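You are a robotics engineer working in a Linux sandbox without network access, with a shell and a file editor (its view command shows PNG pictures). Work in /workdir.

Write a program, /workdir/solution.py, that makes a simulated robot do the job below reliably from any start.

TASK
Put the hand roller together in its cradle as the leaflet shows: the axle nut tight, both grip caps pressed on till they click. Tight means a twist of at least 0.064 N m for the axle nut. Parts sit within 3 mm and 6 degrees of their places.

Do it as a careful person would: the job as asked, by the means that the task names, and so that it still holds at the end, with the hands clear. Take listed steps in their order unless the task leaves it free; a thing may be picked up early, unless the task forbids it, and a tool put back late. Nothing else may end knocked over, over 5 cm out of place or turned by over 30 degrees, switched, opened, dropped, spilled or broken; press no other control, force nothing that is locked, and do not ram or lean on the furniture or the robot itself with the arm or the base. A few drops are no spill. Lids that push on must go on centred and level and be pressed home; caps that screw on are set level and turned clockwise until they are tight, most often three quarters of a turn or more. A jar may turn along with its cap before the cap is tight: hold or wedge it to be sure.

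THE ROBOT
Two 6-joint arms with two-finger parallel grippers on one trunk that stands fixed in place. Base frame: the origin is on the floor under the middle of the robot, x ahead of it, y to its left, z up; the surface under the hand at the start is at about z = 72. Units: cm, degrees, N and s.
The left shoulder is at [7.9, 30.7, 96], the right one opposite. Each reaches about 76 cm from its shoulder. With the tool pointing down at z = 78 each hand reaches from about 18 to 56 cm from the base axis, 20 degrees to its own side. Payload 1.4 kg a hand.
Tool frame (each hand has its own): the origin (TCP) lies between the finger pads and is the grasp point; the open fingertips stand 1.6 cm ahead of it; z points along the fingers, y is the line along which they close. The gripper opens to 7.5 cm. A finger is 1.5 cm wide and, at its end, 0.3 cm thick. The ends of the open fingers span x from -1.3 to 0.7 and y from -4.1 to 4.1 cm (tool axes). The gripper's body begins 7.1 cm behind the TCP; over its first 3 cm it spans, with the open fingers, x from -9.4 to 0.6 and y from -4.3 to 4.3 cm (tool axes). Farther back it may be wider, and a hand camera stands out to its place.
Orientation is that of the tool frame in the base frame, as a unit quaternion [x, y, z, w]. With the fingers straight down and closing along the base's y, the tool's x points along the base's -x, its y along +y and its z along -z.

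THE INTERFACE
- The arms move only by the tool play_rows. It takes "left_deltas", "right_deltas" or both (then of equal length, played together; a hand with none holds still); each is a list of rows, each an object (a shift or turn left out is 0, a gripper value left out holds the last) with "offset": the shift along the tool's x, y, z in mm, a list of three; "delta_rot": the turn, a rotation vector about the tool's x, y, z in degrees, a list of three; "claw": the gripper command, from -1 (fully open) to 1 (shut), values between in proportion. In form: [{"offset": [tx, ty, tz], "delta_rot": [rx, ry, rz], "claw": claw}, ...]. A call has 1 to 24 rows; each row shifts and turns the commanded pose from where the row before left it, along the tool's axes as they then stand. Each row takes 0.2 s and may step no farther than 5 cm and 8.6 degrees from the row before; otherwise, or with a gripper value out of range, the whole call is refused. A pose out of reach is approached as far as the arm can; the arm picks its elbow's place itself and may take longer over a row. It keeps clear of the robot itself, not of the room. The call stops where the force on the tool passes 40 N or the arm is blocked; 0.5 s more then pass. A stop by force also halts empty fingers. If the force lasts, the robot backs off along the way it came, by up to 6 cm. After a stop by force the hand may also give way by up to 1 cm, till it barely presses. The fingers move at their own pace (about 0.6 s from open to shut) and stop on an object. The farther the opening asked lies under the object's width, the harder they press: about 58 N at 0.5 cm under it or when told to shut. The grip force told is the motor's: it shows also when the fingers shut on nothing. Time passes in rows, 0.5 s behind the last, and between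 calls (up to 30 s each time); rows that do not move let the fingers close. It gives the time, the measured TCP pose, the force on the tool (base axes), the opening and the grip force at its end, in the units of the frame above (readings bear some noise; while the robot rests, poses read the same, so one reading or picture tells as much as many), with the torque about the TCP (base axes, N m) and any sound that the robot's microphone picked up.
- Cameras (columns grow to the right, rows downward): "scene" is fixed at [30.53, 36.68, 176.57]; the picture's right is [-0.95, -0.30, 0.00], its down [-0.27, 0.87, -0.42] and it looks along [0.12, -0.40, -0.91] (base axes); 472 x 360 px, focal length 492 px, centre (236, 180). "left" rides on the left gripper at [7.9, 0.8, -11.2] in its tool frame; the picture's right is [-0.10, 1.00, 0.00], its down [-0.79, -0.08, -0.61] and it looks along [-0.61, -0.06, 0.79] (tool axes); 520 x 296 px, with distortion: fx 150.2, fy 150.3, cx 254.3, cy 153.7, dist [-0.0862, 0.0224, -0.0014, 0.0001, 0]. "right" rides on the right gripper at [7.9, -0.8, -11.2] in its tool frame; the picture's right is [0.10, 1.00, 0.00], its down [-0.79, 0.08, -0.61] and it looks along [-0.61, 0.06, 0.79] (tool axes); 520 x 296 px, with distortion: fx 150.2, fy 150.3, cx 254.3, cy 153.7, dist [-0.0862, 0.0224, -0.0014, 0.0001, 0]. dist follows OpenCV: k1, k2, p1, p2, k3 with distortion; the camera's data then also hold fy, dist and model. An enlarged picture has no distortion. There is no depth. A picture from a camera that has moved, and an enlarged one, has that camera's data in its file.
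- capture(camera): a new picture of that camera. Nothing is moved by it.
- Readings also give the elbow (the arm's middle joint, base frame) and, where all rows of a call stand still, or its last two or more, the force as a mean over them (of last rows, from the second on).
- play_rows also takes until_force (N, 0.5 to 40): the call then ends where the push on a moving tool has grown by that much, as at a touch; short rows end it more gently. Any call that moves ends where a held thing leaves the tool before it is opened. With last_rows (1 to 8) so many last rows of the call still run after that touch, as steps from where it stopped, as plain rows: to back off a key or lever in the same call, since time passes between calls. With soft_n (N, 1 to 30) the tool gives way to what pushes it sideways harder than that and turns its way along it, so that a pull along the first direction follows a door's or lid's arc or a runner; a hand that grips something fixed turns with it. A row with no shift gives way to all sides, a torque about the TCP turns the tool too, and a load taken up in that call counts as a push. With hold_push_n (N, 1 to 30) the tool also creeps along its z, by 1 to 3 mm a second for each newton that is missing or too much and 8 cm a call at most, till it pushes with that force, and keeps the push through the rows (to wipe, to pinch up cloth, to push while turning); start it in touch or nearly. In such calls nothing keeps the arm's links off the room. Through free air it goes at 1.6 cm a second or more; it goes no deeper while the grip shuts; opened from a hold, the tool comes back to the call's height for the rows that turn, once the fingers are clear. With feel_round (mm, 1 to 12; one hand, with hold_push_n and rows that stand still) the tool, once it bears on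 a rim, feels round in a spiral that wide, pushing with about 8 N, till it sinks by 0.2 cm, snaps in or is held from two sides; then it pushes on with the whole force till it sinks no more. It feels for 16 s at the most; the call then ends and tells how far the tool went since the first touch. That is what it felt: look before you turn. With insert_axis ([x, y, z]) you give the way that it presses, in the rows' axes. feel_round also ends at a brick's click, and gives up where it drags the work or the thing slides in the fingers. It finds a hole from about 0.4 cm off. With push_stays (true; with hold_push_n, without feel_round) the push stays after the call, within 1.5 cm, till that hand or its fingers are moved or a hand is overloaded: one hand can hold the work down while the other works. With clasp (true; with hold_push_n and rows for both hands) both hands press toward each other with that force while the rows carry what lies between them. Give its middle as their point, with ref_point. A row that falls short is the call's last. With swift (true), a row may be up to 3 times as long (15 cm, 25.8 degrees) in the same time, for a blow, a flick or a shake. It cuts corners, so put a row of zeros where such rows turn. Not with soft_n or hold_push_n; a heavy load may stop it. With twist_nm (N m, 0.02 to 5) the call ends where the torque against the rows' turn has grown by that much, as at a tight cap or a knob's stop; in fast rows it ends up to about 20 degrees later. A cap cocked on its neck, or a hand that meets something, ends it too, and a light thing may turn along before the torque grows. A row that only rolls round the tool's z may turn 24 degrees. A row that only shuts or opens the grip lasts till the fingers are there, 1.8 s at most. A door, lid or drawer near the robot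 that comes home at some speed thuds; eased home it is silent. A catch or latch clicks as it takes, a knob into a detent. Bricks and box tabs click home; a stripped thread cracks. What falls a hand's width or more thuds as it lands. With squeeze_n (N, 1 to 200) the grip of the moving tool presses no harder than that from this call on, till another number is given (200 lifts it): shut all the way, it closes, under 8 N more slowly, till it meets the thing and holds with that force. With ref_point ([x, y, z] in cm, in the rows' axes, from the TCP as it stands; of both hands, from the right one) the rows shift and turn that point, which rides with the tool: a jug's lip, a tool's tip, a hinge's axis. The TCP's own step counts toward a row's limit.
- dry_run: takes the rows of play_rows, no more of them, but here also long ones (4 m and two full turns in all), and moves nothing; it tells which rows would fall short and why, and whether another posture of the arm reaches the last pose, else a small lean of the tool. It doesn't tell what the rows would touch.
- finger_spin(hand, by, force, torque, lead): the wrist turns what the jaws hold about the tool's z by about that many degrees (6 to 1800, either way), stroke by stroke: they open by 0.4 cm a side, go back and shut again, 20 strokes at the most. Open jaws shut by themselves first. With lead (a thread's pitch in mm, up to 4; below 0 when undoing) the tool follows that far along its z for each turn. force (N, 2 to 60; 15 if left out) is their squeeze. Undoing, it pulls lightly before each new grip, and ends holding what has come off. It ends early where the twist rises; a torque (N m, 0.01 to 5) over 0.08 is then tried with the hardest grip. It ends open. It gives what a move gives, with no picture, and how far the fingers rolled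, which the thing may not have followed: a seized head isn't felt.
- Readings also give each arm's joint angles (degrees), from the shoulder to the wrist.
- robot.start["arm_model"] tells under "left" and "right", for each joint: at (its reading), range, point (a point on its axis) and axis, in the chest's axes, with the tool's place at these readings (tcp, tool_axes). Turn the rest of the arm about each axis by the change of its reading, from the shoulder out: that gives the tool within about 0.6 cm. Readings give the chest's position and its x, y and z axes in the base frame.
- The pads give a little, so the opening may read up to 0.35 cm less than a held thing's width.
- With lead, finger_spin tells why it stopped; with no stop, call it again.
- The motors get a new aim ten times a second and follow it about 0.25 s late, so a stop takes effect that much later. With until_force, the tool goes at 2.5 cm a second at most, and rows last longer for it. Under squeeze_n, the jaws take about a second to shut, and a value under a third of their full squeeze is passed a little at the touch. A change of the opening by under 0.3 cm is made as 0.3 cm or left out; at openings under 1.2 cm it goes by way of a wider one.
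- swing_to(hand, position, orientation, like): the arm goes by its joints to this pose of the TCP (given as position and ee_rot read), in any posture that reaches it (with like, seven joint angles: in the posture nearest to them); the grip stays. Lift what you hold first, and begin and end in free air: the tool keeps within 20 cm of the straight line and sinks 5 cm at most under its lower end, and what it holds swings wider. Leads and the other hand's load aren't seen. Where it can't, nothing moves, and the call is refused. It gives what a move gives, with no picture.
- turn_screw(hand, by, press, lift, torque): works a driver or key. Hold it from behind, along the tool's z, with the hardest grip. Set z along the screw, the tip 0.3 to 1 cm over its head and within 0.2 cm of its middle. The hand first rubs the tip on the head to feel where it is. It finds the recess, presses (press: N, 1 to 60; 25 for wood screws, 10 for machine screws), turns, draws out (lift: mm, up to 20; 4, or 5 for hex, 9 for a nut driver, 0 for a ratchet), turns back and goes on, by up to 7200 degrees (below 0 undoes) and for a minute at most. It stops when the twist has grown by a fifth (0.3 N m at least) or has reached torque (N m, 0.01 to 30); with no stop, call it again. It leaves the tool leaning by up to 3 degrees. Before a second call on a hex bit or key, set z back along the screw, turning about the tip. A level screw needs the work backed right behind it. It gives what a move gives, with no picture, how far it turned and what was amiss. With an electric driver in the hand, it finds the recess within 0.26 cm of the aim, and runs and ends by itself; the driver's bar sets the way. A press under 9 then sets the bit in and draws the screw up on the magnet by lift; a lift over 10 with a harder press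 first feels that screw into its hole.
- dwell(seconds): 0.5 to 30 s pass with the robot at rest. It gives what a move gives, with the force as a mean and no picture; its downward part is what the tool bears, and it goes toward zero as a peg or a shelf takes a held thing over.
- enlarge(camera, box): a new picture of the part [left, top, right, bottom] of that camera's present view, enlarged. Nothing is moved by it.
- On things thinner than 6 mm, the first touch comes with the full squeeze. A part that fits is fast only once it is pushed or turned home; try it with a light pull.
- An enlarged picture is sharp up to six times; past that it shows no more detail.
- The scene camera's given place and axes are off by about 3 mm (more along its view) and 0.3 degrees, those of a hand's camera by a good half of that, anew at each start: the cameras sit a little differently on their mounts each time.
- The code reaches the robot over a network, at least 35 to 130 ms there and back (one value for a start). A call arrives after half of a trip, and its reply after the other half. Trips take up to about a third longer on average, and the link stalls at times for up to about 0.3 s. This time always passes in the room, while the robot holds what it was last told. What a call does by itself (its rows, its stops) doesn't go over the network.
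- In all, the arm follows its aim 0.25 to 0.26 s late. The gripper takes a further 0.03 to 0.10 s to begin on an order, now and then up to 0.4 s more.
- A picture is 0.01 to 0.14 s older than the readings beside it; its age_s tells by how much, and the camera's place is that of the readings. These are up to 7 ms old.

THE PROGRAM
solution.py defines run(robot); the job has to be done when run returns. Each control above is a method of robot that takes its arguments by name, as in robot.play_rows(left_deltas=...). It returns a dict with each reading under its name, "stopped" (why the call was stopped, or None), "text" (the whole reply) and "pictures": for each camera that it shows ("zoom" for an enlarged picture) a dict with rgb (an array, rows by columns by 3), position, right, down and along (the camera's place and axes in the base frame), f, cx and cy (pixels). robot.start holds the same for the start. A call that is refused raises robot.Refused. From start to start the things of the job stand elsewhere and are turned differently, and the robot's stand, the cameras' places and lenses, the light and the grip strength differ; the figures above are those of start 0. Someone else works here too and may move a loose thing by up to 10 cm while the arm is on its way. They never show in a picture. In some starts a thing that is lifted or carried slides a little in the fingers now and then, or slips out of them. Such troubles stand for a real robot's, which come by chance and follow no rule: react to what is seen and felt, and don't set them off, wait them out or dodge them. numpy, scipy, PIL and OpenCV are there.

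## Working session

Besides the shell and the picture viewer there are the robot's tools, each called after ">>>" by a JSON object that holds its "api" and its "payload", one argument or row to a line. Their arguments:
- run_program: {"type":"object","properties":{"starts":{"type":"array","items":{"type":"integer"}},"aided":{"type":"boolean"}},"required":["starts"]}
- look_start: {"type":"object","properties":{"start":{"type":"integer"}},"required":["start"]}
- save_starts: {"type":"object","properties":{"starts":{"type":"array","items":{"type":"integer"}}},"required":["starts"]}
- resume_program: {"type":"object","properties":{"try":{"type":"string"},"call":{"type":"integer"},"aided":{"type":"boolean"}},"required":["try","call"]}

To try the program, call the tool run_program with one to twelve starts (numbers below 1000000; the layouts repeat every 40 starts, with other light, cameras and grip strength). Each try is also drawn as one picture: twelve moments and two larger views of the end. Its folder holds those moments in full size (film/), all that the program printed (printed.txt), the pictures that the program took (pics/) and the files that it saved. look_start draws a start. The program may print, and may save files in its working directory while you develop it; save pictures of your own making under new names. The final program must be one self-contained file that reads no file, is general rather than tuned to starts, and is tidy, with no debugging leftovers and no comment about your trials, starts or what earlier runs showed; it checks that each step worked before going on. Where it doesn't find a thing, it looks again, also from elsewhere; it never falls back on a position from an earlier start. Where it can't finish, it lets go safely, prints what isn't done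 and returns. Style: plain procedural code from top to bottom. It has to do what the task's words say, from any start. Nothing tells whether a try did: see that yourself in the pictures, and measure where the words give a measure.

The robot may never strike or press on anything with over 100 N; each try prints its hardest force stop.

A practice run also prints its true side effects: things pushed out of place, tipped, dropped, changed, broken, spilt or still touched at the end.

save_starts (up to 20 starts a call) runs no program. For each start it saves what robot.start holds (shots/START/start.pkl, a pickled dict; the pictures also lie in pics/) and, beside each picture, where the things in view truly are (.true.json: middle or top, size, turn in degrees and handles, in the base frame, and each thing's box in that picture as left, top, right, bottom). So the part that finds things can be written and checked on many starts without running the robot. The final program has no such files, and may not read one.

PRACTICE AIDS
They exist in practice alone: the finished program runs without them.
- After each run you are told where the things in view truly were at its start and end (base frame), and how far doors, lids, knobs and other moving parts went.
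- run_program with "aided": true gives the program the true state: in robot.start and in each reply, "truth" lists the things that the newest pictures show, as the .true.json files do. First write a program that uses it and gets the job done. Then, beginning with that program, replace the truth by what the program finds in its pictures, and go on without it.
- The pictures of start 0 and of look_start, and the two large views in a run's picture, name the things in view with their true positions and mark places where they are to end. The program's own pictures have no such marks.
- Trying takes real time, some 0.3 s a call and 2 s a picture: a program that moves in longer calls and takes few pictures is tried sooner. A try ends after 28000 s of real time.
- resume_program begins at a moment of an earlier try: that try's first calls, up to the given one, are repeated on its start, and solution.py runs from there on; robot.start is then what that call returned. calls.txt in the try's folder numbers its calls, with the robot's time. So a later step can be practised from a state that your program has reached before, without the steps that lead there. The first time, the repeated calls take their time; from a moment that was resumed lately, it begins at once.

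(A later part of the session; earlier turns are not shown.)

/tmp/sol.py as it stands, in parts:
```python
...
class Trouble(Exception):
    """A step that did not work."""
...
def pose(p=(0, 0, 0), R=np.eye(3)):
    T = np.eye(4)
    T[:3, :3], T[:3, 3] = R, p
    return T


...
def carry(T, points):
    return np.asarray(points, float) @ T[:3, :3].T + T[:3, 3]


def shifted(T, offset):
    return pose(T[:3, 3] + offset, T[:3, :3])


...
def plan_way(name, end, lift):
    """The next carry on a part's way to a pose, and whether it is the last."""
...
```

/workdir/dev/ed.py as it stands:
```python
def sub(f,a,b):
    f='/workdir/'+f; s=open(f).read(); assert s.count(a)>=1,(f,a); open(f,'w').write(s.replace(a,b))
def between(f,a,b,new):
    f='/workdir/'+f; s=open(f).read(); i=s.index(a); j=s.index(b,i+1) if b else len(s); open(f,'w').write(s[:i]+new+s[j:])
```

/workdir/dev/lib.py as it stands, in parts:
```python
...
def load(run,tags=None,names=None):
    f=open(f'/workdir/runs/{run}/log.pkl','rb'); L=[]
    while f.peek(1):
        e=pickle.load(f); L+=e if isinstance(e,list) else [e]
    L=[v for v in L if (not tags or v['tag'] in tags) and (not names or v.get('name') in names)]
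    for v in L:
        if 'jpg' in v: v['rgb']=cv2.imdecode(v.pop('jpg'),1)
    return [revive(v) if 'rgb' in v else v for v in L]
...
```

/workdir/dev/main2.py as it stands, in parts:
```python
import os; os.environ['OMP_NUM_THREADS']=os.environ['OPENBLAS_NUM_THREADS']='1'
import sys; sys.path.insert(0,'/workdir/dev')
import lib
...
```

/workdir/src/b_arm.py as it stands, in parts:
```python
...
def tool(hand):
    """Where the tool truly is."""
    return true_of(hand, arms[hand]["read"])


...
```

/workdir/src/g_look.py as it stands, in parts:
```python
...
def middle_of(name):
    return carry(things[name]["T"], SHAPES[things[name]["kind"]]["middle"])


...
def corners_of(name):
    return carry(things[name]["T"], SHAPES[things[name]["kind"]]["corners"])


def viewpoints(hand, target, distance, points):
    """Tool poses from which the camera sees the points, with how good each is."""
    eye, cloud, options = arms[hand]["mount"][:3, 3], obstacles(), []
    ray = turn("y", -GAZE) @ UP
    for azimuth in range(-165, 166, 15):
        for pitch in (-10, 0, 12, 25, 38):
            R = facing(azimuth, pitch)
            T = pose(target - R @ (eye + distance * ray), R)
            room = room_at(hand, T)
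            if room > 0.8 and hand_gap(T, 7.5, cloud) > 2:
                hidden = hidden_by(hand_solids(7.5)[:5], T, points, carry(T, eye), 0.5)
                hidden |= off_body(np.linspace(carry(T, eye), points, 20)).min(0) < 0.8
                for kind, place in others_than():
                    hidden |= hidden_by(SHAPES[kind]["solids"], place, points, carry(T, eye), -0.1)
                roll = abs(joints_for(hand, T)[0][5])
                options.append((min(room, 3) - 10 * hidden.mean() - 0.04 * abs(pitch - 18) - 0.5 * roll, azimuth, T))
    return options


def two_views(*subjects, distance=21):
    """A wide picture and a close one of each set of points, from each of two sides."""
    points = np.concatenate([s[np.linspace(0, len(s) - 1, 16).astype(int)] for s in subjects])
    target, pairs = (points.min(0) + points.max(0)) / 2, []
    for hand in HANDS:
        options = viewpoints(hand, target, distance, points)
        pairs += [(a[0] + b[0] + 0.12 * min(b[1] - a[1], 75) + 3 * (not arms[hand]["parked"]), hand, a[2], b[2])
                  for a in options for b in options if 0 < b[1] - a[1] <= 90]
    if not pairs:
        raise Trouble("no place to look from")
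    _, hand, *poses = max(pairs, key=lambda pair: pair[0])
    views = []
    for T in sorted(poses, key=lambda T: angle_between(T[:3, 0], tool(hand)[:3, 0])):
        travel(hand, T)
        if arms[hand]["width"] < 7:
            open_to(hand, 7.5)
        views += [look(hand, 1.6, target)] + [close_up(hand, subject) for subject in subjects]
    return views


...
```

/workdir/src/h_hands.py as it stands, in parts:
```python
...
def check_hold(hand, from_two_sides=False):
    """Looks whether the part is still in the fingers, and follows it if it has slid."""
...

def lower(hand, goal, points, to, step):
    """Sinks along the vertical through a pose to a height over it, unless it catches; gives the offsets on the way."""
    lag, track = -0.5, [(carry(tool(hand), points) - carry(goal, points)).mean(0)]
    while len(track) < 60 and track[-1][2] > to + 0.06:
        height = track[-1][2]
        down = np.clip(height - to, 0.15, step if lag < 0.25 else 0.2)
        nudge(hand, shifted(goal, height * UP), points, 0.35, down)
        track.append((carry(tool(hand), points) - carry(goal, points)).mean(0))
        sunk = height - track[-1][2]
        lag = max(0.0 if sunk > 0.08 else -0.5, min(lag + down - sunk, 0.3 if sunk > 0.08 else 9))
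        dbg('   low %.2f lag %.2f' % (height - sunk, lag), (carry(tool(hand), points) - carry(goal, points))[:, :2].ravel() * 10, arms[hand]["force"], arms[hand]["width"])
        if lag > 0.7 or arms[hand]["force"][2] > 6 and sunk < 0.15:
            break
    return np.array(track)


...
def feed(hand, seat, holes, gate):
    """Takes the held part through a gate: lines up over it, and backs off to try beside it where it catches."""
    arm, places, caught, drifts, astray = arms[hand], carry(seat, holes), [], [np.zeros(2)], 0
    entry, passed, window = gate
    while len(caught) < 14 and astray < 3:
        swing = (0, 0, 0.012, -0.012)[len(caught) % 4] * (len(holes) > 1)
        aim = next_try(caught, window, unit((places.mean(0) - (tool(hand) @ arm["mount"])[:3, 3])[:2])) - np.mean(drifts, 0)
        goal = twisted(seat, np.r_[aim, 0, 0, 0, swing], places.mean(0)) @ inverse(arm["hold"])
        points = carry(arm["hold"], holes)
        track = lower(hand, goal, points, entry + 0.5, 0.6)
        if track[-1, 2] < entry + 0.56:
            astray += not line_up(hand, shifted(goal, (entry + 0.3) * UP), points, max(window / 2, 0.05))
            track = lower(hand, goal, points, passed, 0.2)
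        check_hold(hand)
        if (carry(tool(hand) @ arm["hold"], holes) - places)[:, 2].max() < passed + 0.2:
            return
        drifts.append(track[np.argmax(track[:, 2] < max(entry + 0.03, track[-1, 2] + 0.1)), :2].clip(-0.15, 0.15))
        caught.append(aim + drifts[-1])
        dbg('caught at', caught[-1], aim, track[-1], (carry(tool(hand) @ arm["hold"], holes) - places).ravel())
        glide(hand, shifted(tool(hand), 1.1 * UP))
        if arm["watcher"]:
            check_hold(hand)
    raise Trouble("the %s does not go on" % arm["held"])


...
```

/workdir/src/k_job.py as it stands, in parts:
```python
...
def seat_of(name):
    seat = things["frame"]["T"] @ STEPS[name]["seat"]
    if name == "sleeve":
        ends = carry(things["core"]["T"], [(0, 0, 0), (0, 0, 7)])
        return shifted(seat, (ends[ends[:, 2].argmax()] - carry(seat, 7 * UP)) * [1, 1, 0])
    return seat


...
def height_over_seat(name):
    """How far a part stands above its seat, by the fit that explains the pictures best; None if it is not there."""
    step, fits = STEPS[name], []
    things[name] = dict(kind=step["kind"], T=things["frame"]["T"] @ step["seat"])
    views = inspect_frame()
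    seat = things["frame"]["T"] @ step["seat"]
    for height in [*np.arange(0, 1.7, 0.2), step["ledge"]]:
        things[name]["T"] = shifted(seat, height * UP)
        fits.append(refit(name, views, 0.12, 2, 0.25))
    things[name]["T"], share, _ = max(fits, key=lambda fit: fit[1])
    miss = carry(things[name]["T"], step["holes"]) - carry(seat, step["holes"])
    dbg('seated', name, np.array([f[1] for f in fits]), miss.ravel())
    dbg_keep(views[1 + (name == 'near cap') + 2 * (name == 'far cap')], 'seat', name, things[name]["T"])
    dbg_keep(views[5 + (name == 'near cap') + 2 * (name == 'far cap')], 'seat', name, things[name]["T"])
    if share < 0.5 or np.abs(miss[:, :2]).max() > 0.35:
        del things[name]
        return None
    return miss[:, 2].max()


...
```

```bash
cd /workdir; cat > /tmp/e5.py <<'E'
import sys; sys.path.insert(0,'/workdir/dev')
from ed import *
f='src/h_hands.py'
sub(f,'''def lower(hand, goal, points, to, step):
    """Sinks along the vertical through a pose to a height over it, unless it catches; gives the offsets on the way."""''','''def lower(hand, goal, points, to, step, stray=np.inf):
    """Sinks along the vertical through a pose to a height over it, unless it catches or strays; gives the offsets on the way."""''')
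sub(f,'''        if lag > 0.7 or arms[hand]["force"][2] > 6 and sunk < 0.15:''','''        if lag > 0.7 or np.linalg.norm(track[-1][:2]) > stray or arms[hand]["force"][2] > 6 and sunk < 0.15:''')
sub(f,'''            track = lower(hand, goal, points, passed, 0.2)
        check_hold(hand)
        if (carry(tool(hand) @ arm["hold"], holes) - places)[:, 2].max() < passed + 0.2:
            return
''','''            track = lower(hand, goal, points, passed, 0.2, window + 0.17)
        check_hold(hand)
        miss = carry(tool(hand) @ arm["hold"], holes) - places
        if miss[:, 2].max() < passed + 0.2 and np.linalg.norm(miss.mean(0)[:2]) < window + 0.3:
            return
''')
sub(f,"(carry(tool(hand) @ arm[\"hold\"], holes) - places).ravel())","miss.ravel())")
f='src/g_look.py'
between(f,'''    for hand in HANDS:
        options = viewpoints(hand, target, distance, points)''','''    _, hand, *poses''','''    for farther in (0, 5, 10):
        for hand in [] if pairs else HANDS:
            options = viewpoints(hand, target, distance + farther, points)
            pairs += [(a[0] + b[0] + 0.12 * min(b[1] - a[1], 75) + 3 * (not arms[hand]["parked"]), hand, a[2], b[2])
                      for a in options for b in options if 0 < b[1] - a[1] <= 90]
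    if not pairs:
        raise Trouble("no place to look from")
''')
sub(f,'for pitch in (-10, 0, 12, 25, 38):','for pitch in (-10, 0, 12, 25, 38, 50, 62):')
E
python3 /tmp/e5.py; cat > /tmp/t4.py <<'E'
import sys; sys.path.insert(0,'/workdir/dev')
from lib import *
w,a,t=pickle.load(open('/workdir/runs/046_start48/state_356.pkl','rb'))
world.update(w); arms.update(a); things.update(t)
n='far cap'; T0=things[n]['T'].copy()
for p in [(9.9,-9.3),(12,-9),(14,-9),(10,10),(12,12),(9,4),(10,-25),(13,-25)]:
    things[n]['T']=pose([*p,0],T0[:3,:3])
    v=[[len(viewpoints(h,middle_of(n),d,corners_of(n)[::4])) for d in (21,26,31)] for h in HANDS]
    try: pl,last=plan_way(n,shifted(seat_of(n),0.1*UP),2.4); r=(pl['hand'],last,pl['worth'],(pl['start']@pl['grasp'])[:3,2])
    except Trouble as e: r=e
    print(p,v,r)
E
python3 /tmp/t4.py; awk '$1>195 && $1<222' runs/046_start89/printed.txt | cut -c1-140 | head -20;  grep -E "PLAN|surprise" runs/046_start89/printed.txt | head -8 | cut -c1-140
```

```text
(9.9, -9.3) [[0, 0, 5], [0, 14, 21]] ('right', True, np.float64(-5.153679579590436), array([ 0.53, -0.  , -0.85]))
(12, -9) [[0, 0, 3], [0, 10, 17]] ('right', True, np.float64(-2.220640089211484), array([ 0.56,  0.45, -0.69]))
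(14, -9) [[0, 0, 2], [2, 5, 14]] ('right', True, np.float64(-1.6266677026785308), array([ 0.73,  0.  , -0.68]))
(10, 10) [[0, 6, 11], [1, 3, 12]] the far cap cannot be brought to its place
(12, 12) [[2, 5, 8], [0, 1, 5]] ('left', False, np.float64(-7.493443892528458), array([ 0.73,  0.  , -0.68]))
(9, 4) [[2, 10, 10], [0, 10, 16]] the far cap cannot be brought to its place
(10, -25) [[0, 0, 0], [15, 21, 23]] ('right', True, np.float64(-1.034519543701598), array([ 0.73,  0.  , -0.68]))
(13, -25) [[0, 0, 0], [11, 15, 19]] ('right', True, np.float64(-1.034519543701598), array([ 0.73,  0.  , -0.68]))
  198 surprise right 0 [-7.81 -4.54 -0.24 -0.01 -0.21  0.12]
  201 UNFIXED
  203 UNFIXED
  204 surprise right 2 [ 5.93 12.32 27.1   1.13 -3.   -0.06]
  206 lined up [1.57 2.65]
  207 AHEAD right [1.44 0.63 0.  ] [ 2.9  1.3 -3.1]
  207    low 0.95 lag 0.00 [-4.21  6.18] [ 2.9  1.3 -3.1] 1.33
  207    low 1.78 lag 1.04 [1.57 7.33] [ 6.5  3.1 -1. ] 1.33
  207 hold 1 0.91 [-0.34  0.07  0.47] [-0.03 -3.92 -0.04] 1.33
  207 caught at [-0.24  0.11] [-0.09 -0.04] [0.16 0.73 1.78] [0.16 0.74 1.77]
  209 NOTE 180 stopped in row 2 (right hand): the arm was blocked; the commanded pose is now the measured one
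  210 NOTE 181 right hand out of reach, approached as far as the arm can: row 2 (row 2: the arm is stretched; short by 0.7 cm and 0.0 degree
  211 NOTE 182 right hand out of reach, approached as far as the arm can: row 2 (row 2: the arm is stretched; short by 0.5 cm and 1.0 degree
  212 NOTE 183 right hand out of reach, approached as far as the arm can: row 2 (row 2: the arm is stretched; short by 0.4 cm and 1.0 degree
  214 NOTE 185 right hand out of reach, approached as far as the arm can: row 1 (row 1: the arm is stretched; short by 0.7 cm and 0.0 degree
  215 NOTE 186 right hand out of reach, approached as far as the arm can: row 2 (row 2: the arm is stretched; short by 0.7 cm and 0.0 degree
  215 AHEAD right [ 2.03 -0.29  0.  ] [ 1.3  0.3 -2.9]
  216 NOTE 187 right hand out of reach, approached as far as the arm can: row 2 (row 2: the arm is stretched; short by 0.8 cm and 0.0 degree
  216 AHEAD right [2.76 0.2  0.  ] [ 2.3  0.8 -1.7]
  217 CHECKPOINT near cap 188
   48 surprise left 0 [ 0.05  1.2  -1.7   0.79 -0.15 -0.03]
   63 surprise right 0 [-6.73 -0.19 -5.78 -0.43 -0.11  0.17]
  107 surprise right 0 [-4.62 -6.29 -1.88 -0.45 -0.27  0.15]
  122 PLAN near cap True right -2.86 [ 0.71  0.01 -0.71] [ 0.66  0.24 -0.71] [ 5.49 -1.83  6.03]
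  149 surprise right 0 [-2.45 -2.98  1.37 -0.23 -0.38  0.12]
  190 surprise right 0 [-6.12 -4.42 -0.75 -0.22 -0.05 -0.02]
  198 surprise right 0 [-7.81 -4.54 -0.24 -0.01 -0.21  0.12]
  204 surprise right 2 [ 5.93 12.32 27.1   1.13 -3.   -0.06]
```

```bash
cd /workdir; ls; cat solution.py | head -30; wc -l src/*; cat dev/main2.py; cat dev/build.py
```

```text
dev
pics
runs
shots
solution.py
src
src_036
src_038
src_044
start0
import sys; sys.path.insert(0,'/workdir/dev')
from main2 import *
LIMIT[0]=900
CFG['skip']=['lower bush','core','sleeve','upper bush','grip','arm','nut']
    90 src/a_head.py
   193 src/b_arm.py
   217 src/c_grid.py
   269 src/d_shapes.py
   183 src/e_move.py
   199 src/f_plan.py
   161 src/g_look.py
   196 src/g_search.py
   343 src/h_hands.py
    72 src/i_nut.py
   183 src/k_job.py
  2106 total
import os; os.environ['OMP_NUM_THREADS']=os.environ['OPENBLAS_NUM_THREADS']='1'
import sys; sys.path.insert(0,'/workdir/dev')
import lib
from lib import *
import traceback,resource
CFG=dict(resume=None,after=None)
whole=lib.run
_fit=lib.fit_part
def fit_part(n):
    if n not in CFG.get('skip',()): _fit(n)
lib.fit_part=fit_part
def run(robot):
    t=time.time()
    try:
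        if CFG['resume']:
            restore(robot,*CFG['resume'])
            if CFG['after']: CFG['after']()
            else:
                for n in STEPS:
                    if n not in world['fitted']: fit_part(n)
                withdraw()
        else: whole(Counted(robot))
    except Exception: traceback.print_exc(file=sys.stdout,limit=-4)
    print('REAL %.0f CPU %.0f MEM %d'%(time.time()-t,time.process_time(),resource.getrusage(0).ru_maxrss//1000))
    save(); print(' \n'*1200)
import glob,re,sys
out=[]
for f in sorted(glob.glob('/workdir/src/[a-y]_*.py')):
    L=[l for l in open(f).read().rstrip('\n').split('\n') if not re.match(r'\s*(for view in \w+: )?dbg(_\w+)?\(',l)]
    out.append('\n'.join(L))
s='\n\n\n'.join(out)+'\n'
assert 'dbg' not in s
compile(s,'x','exec')
open(sys.argv[1] if len(sys.argv)>1 else '/workdir/solution.py','w').write(s)
print(len(s.split('\n')),'lines')
```

```bash
cd /workdir; python3 dev/build.py /tmp/built.py; sed -n 1,520p /tmp/built.py
```

```text
2083 lines
"""Puts the hand roller together in its cradle.

All places are in the mat's frame: origin in the middle of the mat's top, axes
along those of the robot's base, lengths in cm.  Poses are 4 x 4 matrices.
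The hand cameras find their own pose from the grid printed on the mat, and
each such fix refines a model of how the arms differ from their readings.
"""
import cv2
import numpy as np
from scipy.ndimage import gaussian_filter1d
from scipy.spatial import ConvexHull

HANDS = ("left", "right")
UP = np.array([0.0, 0.0, 1.0])
MAT_HALF = np.array([16.5, 39.0])
MAT_HEIGHT = 72.6
TABLE = -0.6

world = {}
arms = {}
things = {}


class Trouble(Exception):
    """A step that did not work."""


# ---------------------------------------------------------------- poses

def unit(v):
    v = np.asarray(v, float)
    return v / np.maximum(np.linalg.norm(v, axis=-1, keepdims=True), 1e-12)


def rot(vector):
    return cv2.Rodrigues(np.asarray(vector, float))[0]


def rotvec(R):
    return cv2.Rodrigues(np.array(R[:3, :3], float))[0].ravel()


def pose(p=(0, 0, 0), R=np.eye(3)):
    T = np.eye(4)
    T[:3, :3], T[:3, 3] = R, p
    return T


def inverse(T):
    return np.linalg.inv(T)


def carry(T, points):
    return np.asarray(points, float) @ T[:3, :3].T + T[:3, 3]


def shifted(T, offset):
    return pose(T[:3, 3] + offset, T[:3, :3])


def twisted(T, twist, pivot=None):
    """T turned about the pivot (its origin if none) by twist[3:], then shifted by twist[:3]."""
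    pivot = T[:3, 3] if pivot is None else pivot
    R = rot(twist[3:])
    return pose(pivot + R @ (T[:3, 3] - pivot) + twist[:3], R @ T[:3, :3])


def twist_between(A, B, pivot=None):
    pivot = A[:3, 3] if pivot is None else pivot
    D = B @ inverse(A)
    return np.r_[carry(D, pivot) - pivot, rotvec(D)]


def turn(axis, degrees):
    return rot(np.eye(3)["xyz".index(axis)] * np.radians(degrees))


def facing(azimuth, pitch=0.0, lean=0.0):
    """Tool axes: fingers down, swung towards the azimuth by pitch and sideways by lean."""
    return turn("z", azimuth) @ turn("x", lean) @ turn("y", 180 - pitch)


def angle_between(a, b):
    return np.degrees(np.arccos(np.clip(unit(a) @ unit(b), -1, 1)))


def heading(v):
    return np.degrees(np.arctan2(v[1], v[0]))


# ---------------------------------------------------------------- arm kinematics

UPPER_ARM, FOREARM, WRIST_LINK, SHOULDER_OUT = 26.4, 25.225, 7.4, 2.0
WRIST_IN_TOOL = np.array([-4.4, 0.0, -16.633])
ELBOW_STRAIGHT = np.radians(13.77)
JOINT_LOW = np.radians([-140, -86, 14, -87, -86, -117])
JOINT_HIGH = np.radians([140, 116, 173, 87, 86, 117])
STIFFNESS = np.array([8000, 8000, 9000, 1500, 1000, 1000])


def arm_base(hand):
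    return np.array([6.0, 30.0 if hand == "left" else -30.0, 96.0]) - world["origin"]


def joints_for(hand, T):
    """Joint angles for tool poses of any leading shape, and the reach left to spare."""
    R, z = T[..., :3, :3], T[..., :3, 2]
    wrist = T[..., :3, 3] + R @ WRIST_IN_TOOL - arm_base(hand)
    yaw = np.arctan2(wrist[..., 1], wrist[..., 0])
    out = np.stack([np.cos(yaw), np.sin(yaw), 0 * yaw], -1)
    side = np.arcsin(np.clip(np.sum(z * np.cross(UP, out), -1), -1, 1))
    dip = np.arctan2(np.sum(z * out, -1), z[..., 2]) % (2 * np.pi)
    u = np.sum(wrist * out, -1) - SHOULDER_OUT - WRIST_LINK * np.sin(dip)
    v = wrist[..., 2] - WRIST_LINK * np.cos(dip)
    span = np.hypot(u, v)
    bend = np.arccos(np.clip((span ** 2 - UPPER_ARM ** 2 - FOREARM ** 2) / (2 * UPPER_ARM * FOREARM), -1, 1))
    shoulder = np.arctan2(u, v) - np.arctan2(FOREARM * np.sin(bend), UPPER_ARM + FOREARM * np.cos(bend))
    elbow = bend + ELBOW_STRAIGHT
    x0 = out * np.cos(dip)[..., None] - UP * np.sin(dip)[..., None]
    roll = np.arctan2(np.sum(R[..., 0] * np.cross(z, x0), -1), np.sum(R[..., 0] * x0, -1))
    return np.stack([yaw, shoulder, elbow, dip - shoulder - elbow, side, roll], -1), UPPER_ARM + FOREARM - span


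def chain(hand, q):
    """Tool pose for joint angles, with a point on each joint's axis and that axis."""
    out = np.array([np.cos(q[0]), np.sin(q[0]), 0.0])
    across = np.cross(UP, out)
    dip = q[1] + q[2] + q[3]
    points = [arm_base(hand), arm_base(hand) + SHOULDER_OUT * out]
    for length, angle in ((UPPER_ARM, q[1]), (FOREARM, q[1] + q[2] - ELBOW_STRAIGHT), (WRIST_LINK, dip)):
        points.append(points[-1] + length * (np.sin(angle) * out + np.cos(angle) * UP))
    x0 = out * np.cos(dip) - UP * np.sin(dip)
    z = np.cos(q[4]) * (np.sin(dip) * out + np.cos(dip) * UP) + np.sin(q[4]) * across
    x = np.cos(q[5]) * x0 + np.sin(q[5]) * np.cross(z, x0)
    R = np.c_[x, np.cross(z, x), z]
    axes = np.array([UP, across, across, across, -x0, z])
    return pose(points[-1] - R @ WRIST_IN_TOOL, R), np.array(points + points[-1:]), axes


def room_left(hand, T, offsets=0.0):
    """How far inside the arm's limits readings lie, roughly in cm; below zero is out of reach."""
    q, spare = joints_for(hand, T)
    return np.minimum(spare, 15 * np.minimum(q - offsets - JOINT_LOW, JOINT_HIGH - q + offsets).min(-1))


# ---------------------------------------------------------------- how the arm differs from its readings
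# The model's terms: joint offsets, sag of four joints, play of the first joint,
# a shift of the base, and a rest that fades as the arm moves on.

MODEL_MEAN = np.r_[np.zeros(6), np.radians([0.35, 0.1, 0.8, 2.8]), np.radians(-0.12), np.zeros(9)]
MODEL_SPREAD = np.r_[np.radians([1, 1.5, 1.5, 1.5, 1.5, 4]), np.radians([0.4, 0.5, 0.7, 0.7]), np.radians(0.04),
                     0.5, 0.5, 0.15, 0.06, 0.08, 0.06, np.radians([0.2, 0.15, 0.12])]
JOINTS, BASE, REST = slice(0, 6), slice(11, 14), slice(14, 20)


def model_terms(hand, read):
    T, points, axes = chain(hand, joints_for(hand, read)[0])
    J = np.r_[np.cross(axes, T[:3, 3] - points).T, axes.T]
    weight_at = points[4] + 8 * T[:3, 2]
    load = np.sum(axes * np.cross(weight_at - points, -UP), 1) / 30
    return np.c_[J, J[:, 1:5] * load[1:5], J[:, 0] * arms[hand]["play"], np.eye(6, 3), np.eye(6)]


def true_of(hand, read):
    return twisted(read, model_terms(hand, read) @ arms[hand]["model"])


def read_of(hand, true):
    read = true
    for _ in range(4):
        read = twisted(read, twist_between(true_of(hand, read), true, read[:3, 3]))
    return read


def room_at(hand, true):
    """The room that the arm has at true poses."""
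    model, true = arms[hand]["model"], np.array(true)
    true[..., :3, 3] -= model[BASE]
    return room_left(hand, true, model[JOINTS])


def tool(hand):
    """Where the tool truly is."""
    return true_of(hand, arms[hand]["read"])


def update_model(hand, A, residual, noise):
    arm = arms[hand]
    gain = arm["cov"] @ A.T @ np.linalg.inv(A @ arm["cov"] @ A.T + noise)
    arm["model"] = arm["model"] + gain @ residual
    cov = arm["cov"] - gain @ A @ arm["cov"]
    arm["cov"] = (cov + cov.T) / 2


def fade_rest(hand, moved):
    arm = arms[hand]
    keep = np.ones(len(MODEL_MEAN))
    keep[REST] = np.exp(-moved / 12)
    arm["model"] = arm["model"] * keep
    arm["cov"] = arm["cov"] * np.outer(keep, keep) + np.diag((1 - keep ** 2) * MODEL_SPREAD ** 2)


# ---------------------------------------------------------------- moving

def read_pose(reply, hand):
    x, y, z, w = unit(reply[hand + "_ee_rot"])
    R = rot(unit([x, y, z]) * 2 * np.arctan2(np.linalg.norm([x, y, z]), w))
    return pose(np.array(reply[hand + "_position"]) - world["origin"], R)


def take_in(reply):
    world["clicks"] += any(line.startswith("heard") and ("snap" in line or "click" in line) for line in reply["text"].splitlines())
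    for hand in HANDS:
        if hand + "_position" in reply:
            arm, read = arms[hand], read_pose(reply, hand)
            step = twist_between(arm["read"], read)
            swing = joints_for(hand, read)[0][0] - joints_for(hand, arm["read"])[0][0]
            arm["play"] = np.clip(arm["play"] + swing / np.radians(0.12), -1, 1)
            fade_rest(hand, np.linalg.norm(step[:3]) + 15 * np.linalg.norm(step[3:]))
            arm.update(read=read, width=reply[hand + "_grip_width"], force=np.array(reply[hand + "_contact_force"]))
    return reply


def camera_pose(picture):
    u, _, vt = np.linalg.svd(np.c_[picture["right"], picture["down"], picture["along"]])
    return pose(np.array(picture["position"]) - world["origin"], u @ vt)


def wake(robot):
    world.update(robot=robot, origin=np.array([0.0, 0.0, MAT_HEIGHT]), dice=np.random.default_rng(0), clicks=0,
                 fitted=[], failures=[], mishaps=(Trouble, ValueError, robot.Refused))
    for hand in HANDS:
        read, picture = read_pose(robot.start, hand), robot.start["pictures"][hand]
        arms[hand] = dict(read=read, play=0.0, model=MODEL_MEAN.copy(), cov=np.diag(MODEL_SPREAD ** 2),
                          mount=inverse(read) @ camera_pose(picture), size=np.array(picture["rgb"].shape[1::-1]),
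                          lens=(picture["f"], np.array([picture["cx"], picture["cy"]])), held=None, parked=True,
                          calibrated=False, lost=False, watcher=None, ahead=np.zeros(3))
    take_in(robot.start)


def play(hand, path, claw=None, start=None, **options):
    """Runs through poses as the arm reads them, one row each, from a start or from its present reading."""
    last, arms[hand]["ahead"] = arms[hand]["read"] if start is None else start, np.zeros(3)
    for first in range(0, len(path), 24):
        rows = []
        for T in path[first:first + 24]:
            step, last = inverse(last) @ T, T
            rows.append({"offset": (10 * step[:3, 3]).tolist(), "delta_rot": np.degrees(rotvec(step)).tolist()})
        if claw is not None:
            rows[0]["claw"] = float(claw)
        reply = take_in(world["robot"].play_rows(**{hand + "_deltas": rows}, **options))
        if reply["stopped"]:
            arms[hand]["lost"] |= "left the tool" in reply["stopped"]
            break
    return reply


def line(A, B, step=2.0, degrees=6.0):
    twist = twist_between(A, B)
    n = int(np.ceil(max(np.linalg.norm(twist[:3]) / step, np.degrees(np.linalg.norm(twist[3:])) / degrees, 1)))
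    return [twisted(A, twist * k / n) for k in range(1, n + 1)]


def sweep(hand, A, B):
    """The way from A to B by the joints, in steps that one row may take."""
    qa, qb = joints_for(hand, A)[0], joints_for(hand, B)[0]
    fine = [chain(hand, qa + (qb - qa) * s)[0] for s in np.linspace(0, 1, 9)]
    pace = max(max(np.linalg.norm(t[:3]) / 2.5, np.degrees(np.linalg.norm(t[3:])) / 7)
               for t in map(twist_between, fine, fine[1:]))
    n = int(np.ceil(max(8 * pace, 1)))
    return [chain(hand, qa + (qb - qa) * k / n)[0] for k in range(1, n + 1)]


def straining(hand, read, point, force):
    """The aim at which the soft joints, held at a reading, push with a force at a point of the tool."""
    q = joints_for(hand, read)[0]
    _, points, axes = chain(hand, q)
    return chain(hand, q + np.cross(axes, carry(read, point) - points) @ force / STIFFNESS)[0]


def within_limits(hand, q):
    return chain(hand, np.clip(q, JOINT_LOW + 0.05, JOINT_HIGH - 0.03))[0]


# ---------------------------------------------------------------- pictures

def project(view, points):
    d = (np.asarray(points, float) - view["T"][:3, 3]) @ view["T"][:3, :3]
    return view["centre"] + view["f"] * d[..., :2] / np.maximum(d[..., 2:], 0.5)


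def depth_of(view, points):
    return (np.asarray(points, float) - view["T"][:3, 3]) @ view["T"][:3, 2]


def rays(view, pixels):
    flat = (np.asarray(pixels, float) - view["centre"]) / view["f"]
    return np.concatenate([flat, np.ones(flat.shape[:-1] + (1,))], -1) @ view["T"][:3, :3].T


def on_plane(view, pixels, z):
    d, eye = rays(view, pixels), view["T"][:3, 3]
    return eye + d * (z - eye[2]) / np.minimum(d[..., 2:], -1e-3)


def in_picture(view, points, margin=4):
    uv = project(view, points)
    size = np.array(view["rgb"].shape[1::-1])
    return (depth_of(view, points) > 2) & np.all((uv > margin) & (uv < size - 1 - margin), -1)


def pixel_motion(view, points):
    """How the pixels of points move as the points do: n x 2 x 3."""
    d = (points - view["T"][:3, 3]) @ view["T"][:3, :3]
    J = np.zeros((len(points), 2, 3))
    J[:, 0, 0] = J[:, 1, 1] = 1
    J[:, :, 2] = -d[:, :2] / d[:, 2:]
    return (J * (view["f"] / d[:, 2])[:, None, None]) @ view["T"][:3, :3].T


def sample(image, pixels):
    shape = pixels.shape[:-1]
    where = np.clip(pixels, -9999, 9999).reshape(-1, shape[-1], 2).astype(np.float32)
    return cv2.remap(image, where, None, cv2.INTER_LINEAR).reshape(shape + image.shape[2:])


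def make_view(picture, T):
    image = picture["rgb"].astype(np.float32)
    red, green, blue = cv2.split(cv2.GaussianBlur(image, (0, 0), 1.2) + 4)
    teal = ((green - red) / (green + red) > 0.07) & (blue > red)
    inner = cv2.erode(teal.astype(np.uint8), np.ones((7, 7), np.uint8), borderValue=0).astype(np.float32)
    light = np.log(image @ np.float32([0.45, 0.3, 0.25]) + 10)
    blur = max(1.0, picture["f"] / 400)
    ridge = cv2.GaussianBlur(light, (0, 0), 0.9 * blur) - cv2.GaussianBlur(light, (0, 0), 2.4 * blur)
    return dict(rgb=picture["rgb"], T=T, f=picture["f"], centre=np.array([picture["cx"], picture["cy"]]) - 0.5,
                teal=teal, inner=inner, ridge=np.clip(ridge, -0.05, 0.05) * inner)


def snap(hand, zoom, aim=None):
    """An enlarged picture round a point (else round the fingertips and the mat under them), posed by the arm's model."""
    arm = arms[hand]
    T = tool(hand) @ arm["mount"]
    aim = carry(tool(hand), [0.5, 0, 3.0]) - 6 * tool(hand)[2, 1] ** 2 * UP if aim is None else aim
    half = arm["size"] / (2 * zoom)
    middle = np.clip(project(dict(T=T, f=arm["lens"][0], centre=arm["lens"][1]), aim), half, arm["size"] - half)
    box = [int(round(b)) for b in (*(middle - half), *(middle + half))]
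    picture = take_in(world["robot"].enlarge(camera=hand, box=box))["pictures"]["zoom"]
    return dict(make_view(picture, tool(hand) @ arm["mount"]), hand=hand, tool=tool(hand), width=arm["width"])


# ---------------------------------------------------------------- the camera's pose from the mat's grid

GRID_X = 15.5 - 2 * np.arange(16) + np.array([-4, 1, 1, 0, 0, 0, 0, -4, 0, 0, 0, -4, 0, 0, 0, 0]) / 100
GRID_Y = 38.0 - 2 * np.arange(39) + np.array([-4, 0, 1, 4, 5, -3, -1, 1, 4, -1, 1, 2, 4, -3, -1, 1, -1, -1, 0, 2, 4, -2,
                                              -3, 1, -2, -1, 1, 3, -4, -2, 0, 2, -3, -1, 1, 3, -4, -1, 1]) / 100
GRID_MIDDLES = np.array([(x, y - 1, 0) for x in GRID_X for y in GRID_Y[:-1]]
                        + [(x - 1, y, 0) for x in GRID_X[:-1] for y in GRID_Y])
GRID_WAYS = np.array([(0, 1.0, 0)] * (16 * 38) + [(1.0, 0, 0)] * (15 * 39))


def grid_search(view, span):
    """Rough camera pose, but for whole grid cells: the turn that lines the grid up, then height and phase."""
    rows, columns = np.nonzero(view["inner"])
    if len(rows) < 1500:
        return None
    weight, d = view["ridge"][rows, columns], rays(view, np.c_[columns, rows])
    keep = np.nonzero((weight > np.percentile(weight, 80)) & (unit(d)[:, 2] < -0.3))[0]
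    if len(keep) < 300:
        return None
    keep = keep[::max(1, len(keep) // 6000)]
    weight, d = weight[keep], d[keep]
    steps, yaws = (np.radians(np.arange(-limit, limit + 0.01, 0.4)) for limit in (span, 2 * span))
    sharpness = np.zeros((2, len(yaws), len(steps)))
    for i, yaw in enumerate(yaws):
        turned = d @ rot(UP * yaw).T
        for axis in (0, 1):
            for j, tilt in enumerate(steps):
                bins = np.arctan2(turned[:, axis], -turned @ rot(np.eye(3)[axis] * tilt)[2]) * view["f"] / 1.5
                counts = np.bincount((bins - bins.min()).astype(int), weight)
                sharpness[axis, i, j] = np.sum((counts - gaussian_filter1d(counts, 3)) ** 2)
    i = np.argmax(sharpness.max(2).sum(0))
    R = rot([*steps[sharpness[:, i].argmax(1)], 0]) @ rot(UP * yaws[i])
    T, d = twisted(view["T"], np.r_[0, 0, 0, rotvec(R)], view["tool"][:3, 3]), d @ R.T
    options = []
    for rise in np.arange(-2, 2.01, 0.08):
        hits = T[:2, 3] - d[:, :2] * (T[2, 3] + rise) / d[:, 2:] - [1.5, 0]
        folds = [gaussian_filter1d(np.bincount((h % 2 * 20).astype(int) % 40, weight, 40), 1, mode="wrap") for h in hits.T]
        options.append((sum(f.max() for f in folds), [1 - ((f.argmax() + 0.5) / 20 + 1) % 2 for f in folds] + [rise]))
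    return shifted(T, max(options)[1])


def grid_marks(view, reach):
    """Where the grid's lines lie near where they are expected."""
    shown = in_picture(view, GRID_MIDDLES)
    points, ways = GRID_MIDDLES[shown], GRID_WAYS[shown]
    if len(points) < 8:
        return None
    J = pixel_motion(view, points)
    along = np.einsum("nij,nj->ni", J, ways)
    normals = unit(along[:, ::-1] * [-1, 1])
    spacing = 2 * np.abs(np.einsum("ni,nij,nj->n", normals, J, np.cross(ways, UP)))
    offsets = np.arange(-np.ceil(reach) - 1, np.ceil(reach) + 1.01, 0.5)
    track = project(view, points[:, None] + np.linspace(-0.85, 0.85, 25)[:, None] * ways[:, None])
    band = (track[:, None] + offsets[:, None, None] * normals[:, None, None]).reshape(len(points), -1, 2)
    profile, cover = (sample(view[k], band).reshape(len(points), len(offsets), -1).mean(2) for k in ("ridge", "inner"))
    profile[np.abs(offsets) > np.maximum(0.4 * spacing, 1.6)[:, None]] = -1
    n, k = np.arange(len(points)), np.clip(profile.argmax(1), 1, len(offsets) - 2)
    a, b, c = profile[n, k - 1], profile[n, k], profile[n, k + 1]
    good = (b >= np.maximum(a, c)) & (np.minimum(a, c) > -1) & (b > 0.002) & (cover[n, k] > 0.6) & (spacing > 6)
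    found = project(view, points) + normals * (offsets[k] + 0.25 * (a - c) / np.minimum(a - 2 * b + c, -1e-9))[:, None]
    weight = np.clip(b / 0.012, 0, 1) ** 2 * np.clip(np.linalg.norm(along, axis=1) / 15, 0, 1)
    expected = np.sum((cover[:, len(offsets) // 2] > 0.6) & (spacing > 6))
    return points[good], normals[good], found[good], weight[good], expected


def grid_fit(view, T, spread):
    """Camera pose that lays the grid on its picture and the covariance of that, or None."""
    pivot, start, scale = view["tool"][:3, 3], T, max(1.0, view["f"] / 300)
    prior = np.linalg.inv(spread)
    for reach in (7, 4, 2, 1.5):
        marks = grid_marks(dict(view, T=T), reach * scale)
        if marks is None or len(marks[0]) < 12:
            return None
        points, normals, found, weight, expected = marks
        for k in range(4):
            posed = dict(view, T=T)
            miss = np.sum((found - project(posed, points)) * normals, 1) / scale
            g = np.einsum("ni,nij->nj", normals, pixel_motion(posed, points)) / scale
            A = -np.c_[g, np.cross(points - pivot, g)]
            w = weight / 0.35 ** 2 / (1 + (miss / max(reach / (2 + k), 0.4)) ** 2) ** 2
            H = A.T @ (A * w[:, None])
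            T = twisted(T, np.linalg.solve(H + prior, A.T @ (w * miss) - prior @ twist_between(start, T, pivot)), pivot)
    hits = np.sum(np.abs(miss) < 0.6)
    if hits < max(12, 0.5 * expected):
        return None
    return T, np.linalg.inv(H + prior / 100)


def learn_from(view, fit):
    hand, pivot = view["hand"], view["tool"][:3, 3]
    noise = fit[1] + np.diag([0.005] * 3 + [0.0002] * 3) ** 2
    update_model(hand, model_terms(hand, arms[hand]["read"]), twist_between(view["T"], fit[0], pivot), noise)
    view.update(tool=tool(hand), T=tool(hand) @ arms[hand]["mount"], fixed=True)


def grid_fix(view):
    """The camera's pose by the grid, in the cell that the arm's model makes likeliest, or None."""
    A, pivot = model_terms(view["hand"], arms[view["hand"]]["read"]), view["tool"][:3, 3]
    spread = 4 * A @ arms[view["hand"]]["cov"] @ A.T + np.diag([0.1] * 3 + [0.004] * 3) ** 2
    fit = grid_fit(view, view["T"], spread)
    if fit is None:
        rough = grid_search(view, 3)
        fit = None if rough is None else grid_fit(view, rough, spread)
    if fit is None:
        return None
    cells = np.array([(x, y, 0, 0, 0, 0) for x in (0, -2, 2) for y in (0, -2, 2)])
    errors = twist_between(view["T"], fit[0], pivot) + cells
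    k = np.argmin(np.sum(errors @ np.linalg.inv(spread) * errors, 1))
    if np.abs(errors[k, :3]).max() > 1.1:
        return None
    return grid_fit(view, shifted(fit[0], cells[k, :3]), spread) if k else fit


def look(hand, zoom=1.8, aim=None):
    """A picture whose camera pose is fixed by the grid where that can be seen; a surprise has to be seen twice."""
    expected, zooms = tool(hand) @ arms[hand]["mount"], [zoom, 1.25]
    for count in range(7):
        view = dict(snap(hand, zooms[0], aim), fixed=False)
        fit = grid_fix(view)
        if fit is None:
            zooms.reverse()
            if count > 2:
                break
        else:
            surprise, expected = twist_between(expected, fit[0], view["tool"][:3, 3]), fit[0]
            if np.linalg.norm(surprise[:3]) < 0.3 and np.linalg.norm(surprise[3:]) < np.radians(0.6):
                learn_from(view, fit)
                break
        take_in(world["robot"].dwell(seconds=0.8))
    return view


def mat_middle(view, T):
    """Where the mat's middle lies, to whole grid cells, going by its outline."""
    height, width = view["teal"].shape
    pixels = np.mgrid[2:width:4, 2:height:4].reshape(2, -1).T
    pixels = pixels[unit(rays(dict(view, T=T), pixels))[:, 2] < -0.25]
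    beyond = view["T"][:3, 3] + 30 * unit(rays(view, pixels))
    pixels = pixels[~hidden_by(hand_solids(view["width"])[:5], view["tool"], beyond, view["T"][:3, 3], 0.4)]
    points = on_plane(dict(view, T=T), pixels, 0)[:, :2]
    vote = np.where(view["teal"][pixels[:, 1], pixels[:, 0]], 1.0, -0.4)
    seen = points[vote > 0]
    guess = 2 * np.round(np.median(seen, 0) / 2)
    inside = [np.abs(points[:, k] - guess[k] - np.arange(-40, 41, 2)[:, None]) < MAT_HALF[k] for k in (0, 1)]
    score = (inside[0] * vote) @ inside[1].T
    return guess + 2 * np.array(np.unravel_index(score.argmax(), score.shape)) - 40


# ---------------------------------------------------------------- shapes
# A shape has convex solids (their planes), edges (points and tangents), round
# posts (x, y, radius, bottom, top) and a skin of points for keeping clear of it.

def planes_of(points):
    return np.unique(np.round(ConvexHull(np.array(points, float)).equations, 5), axis=0)


def ring(radius, z, x=0.0, y=0.0, first=0, last=360, n=24):
    angles = np.radians(np.linspace(first, last, n + 1))
    return np.c_[x + radius * np.cos(angles), y + radius * np.sin(angles), np.full(n + 1, z)]


def brick(x, y, z):
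    return np.array([(a, b, c) for a in x for b in y for c in z], float)


def drum(radius, bottom, top, x=0.0, y=0.0):
    return np.r_[ring(radius, bottom, x, y), ring(radius, top, x, y)]


def along_lines(lines, spacing):
```

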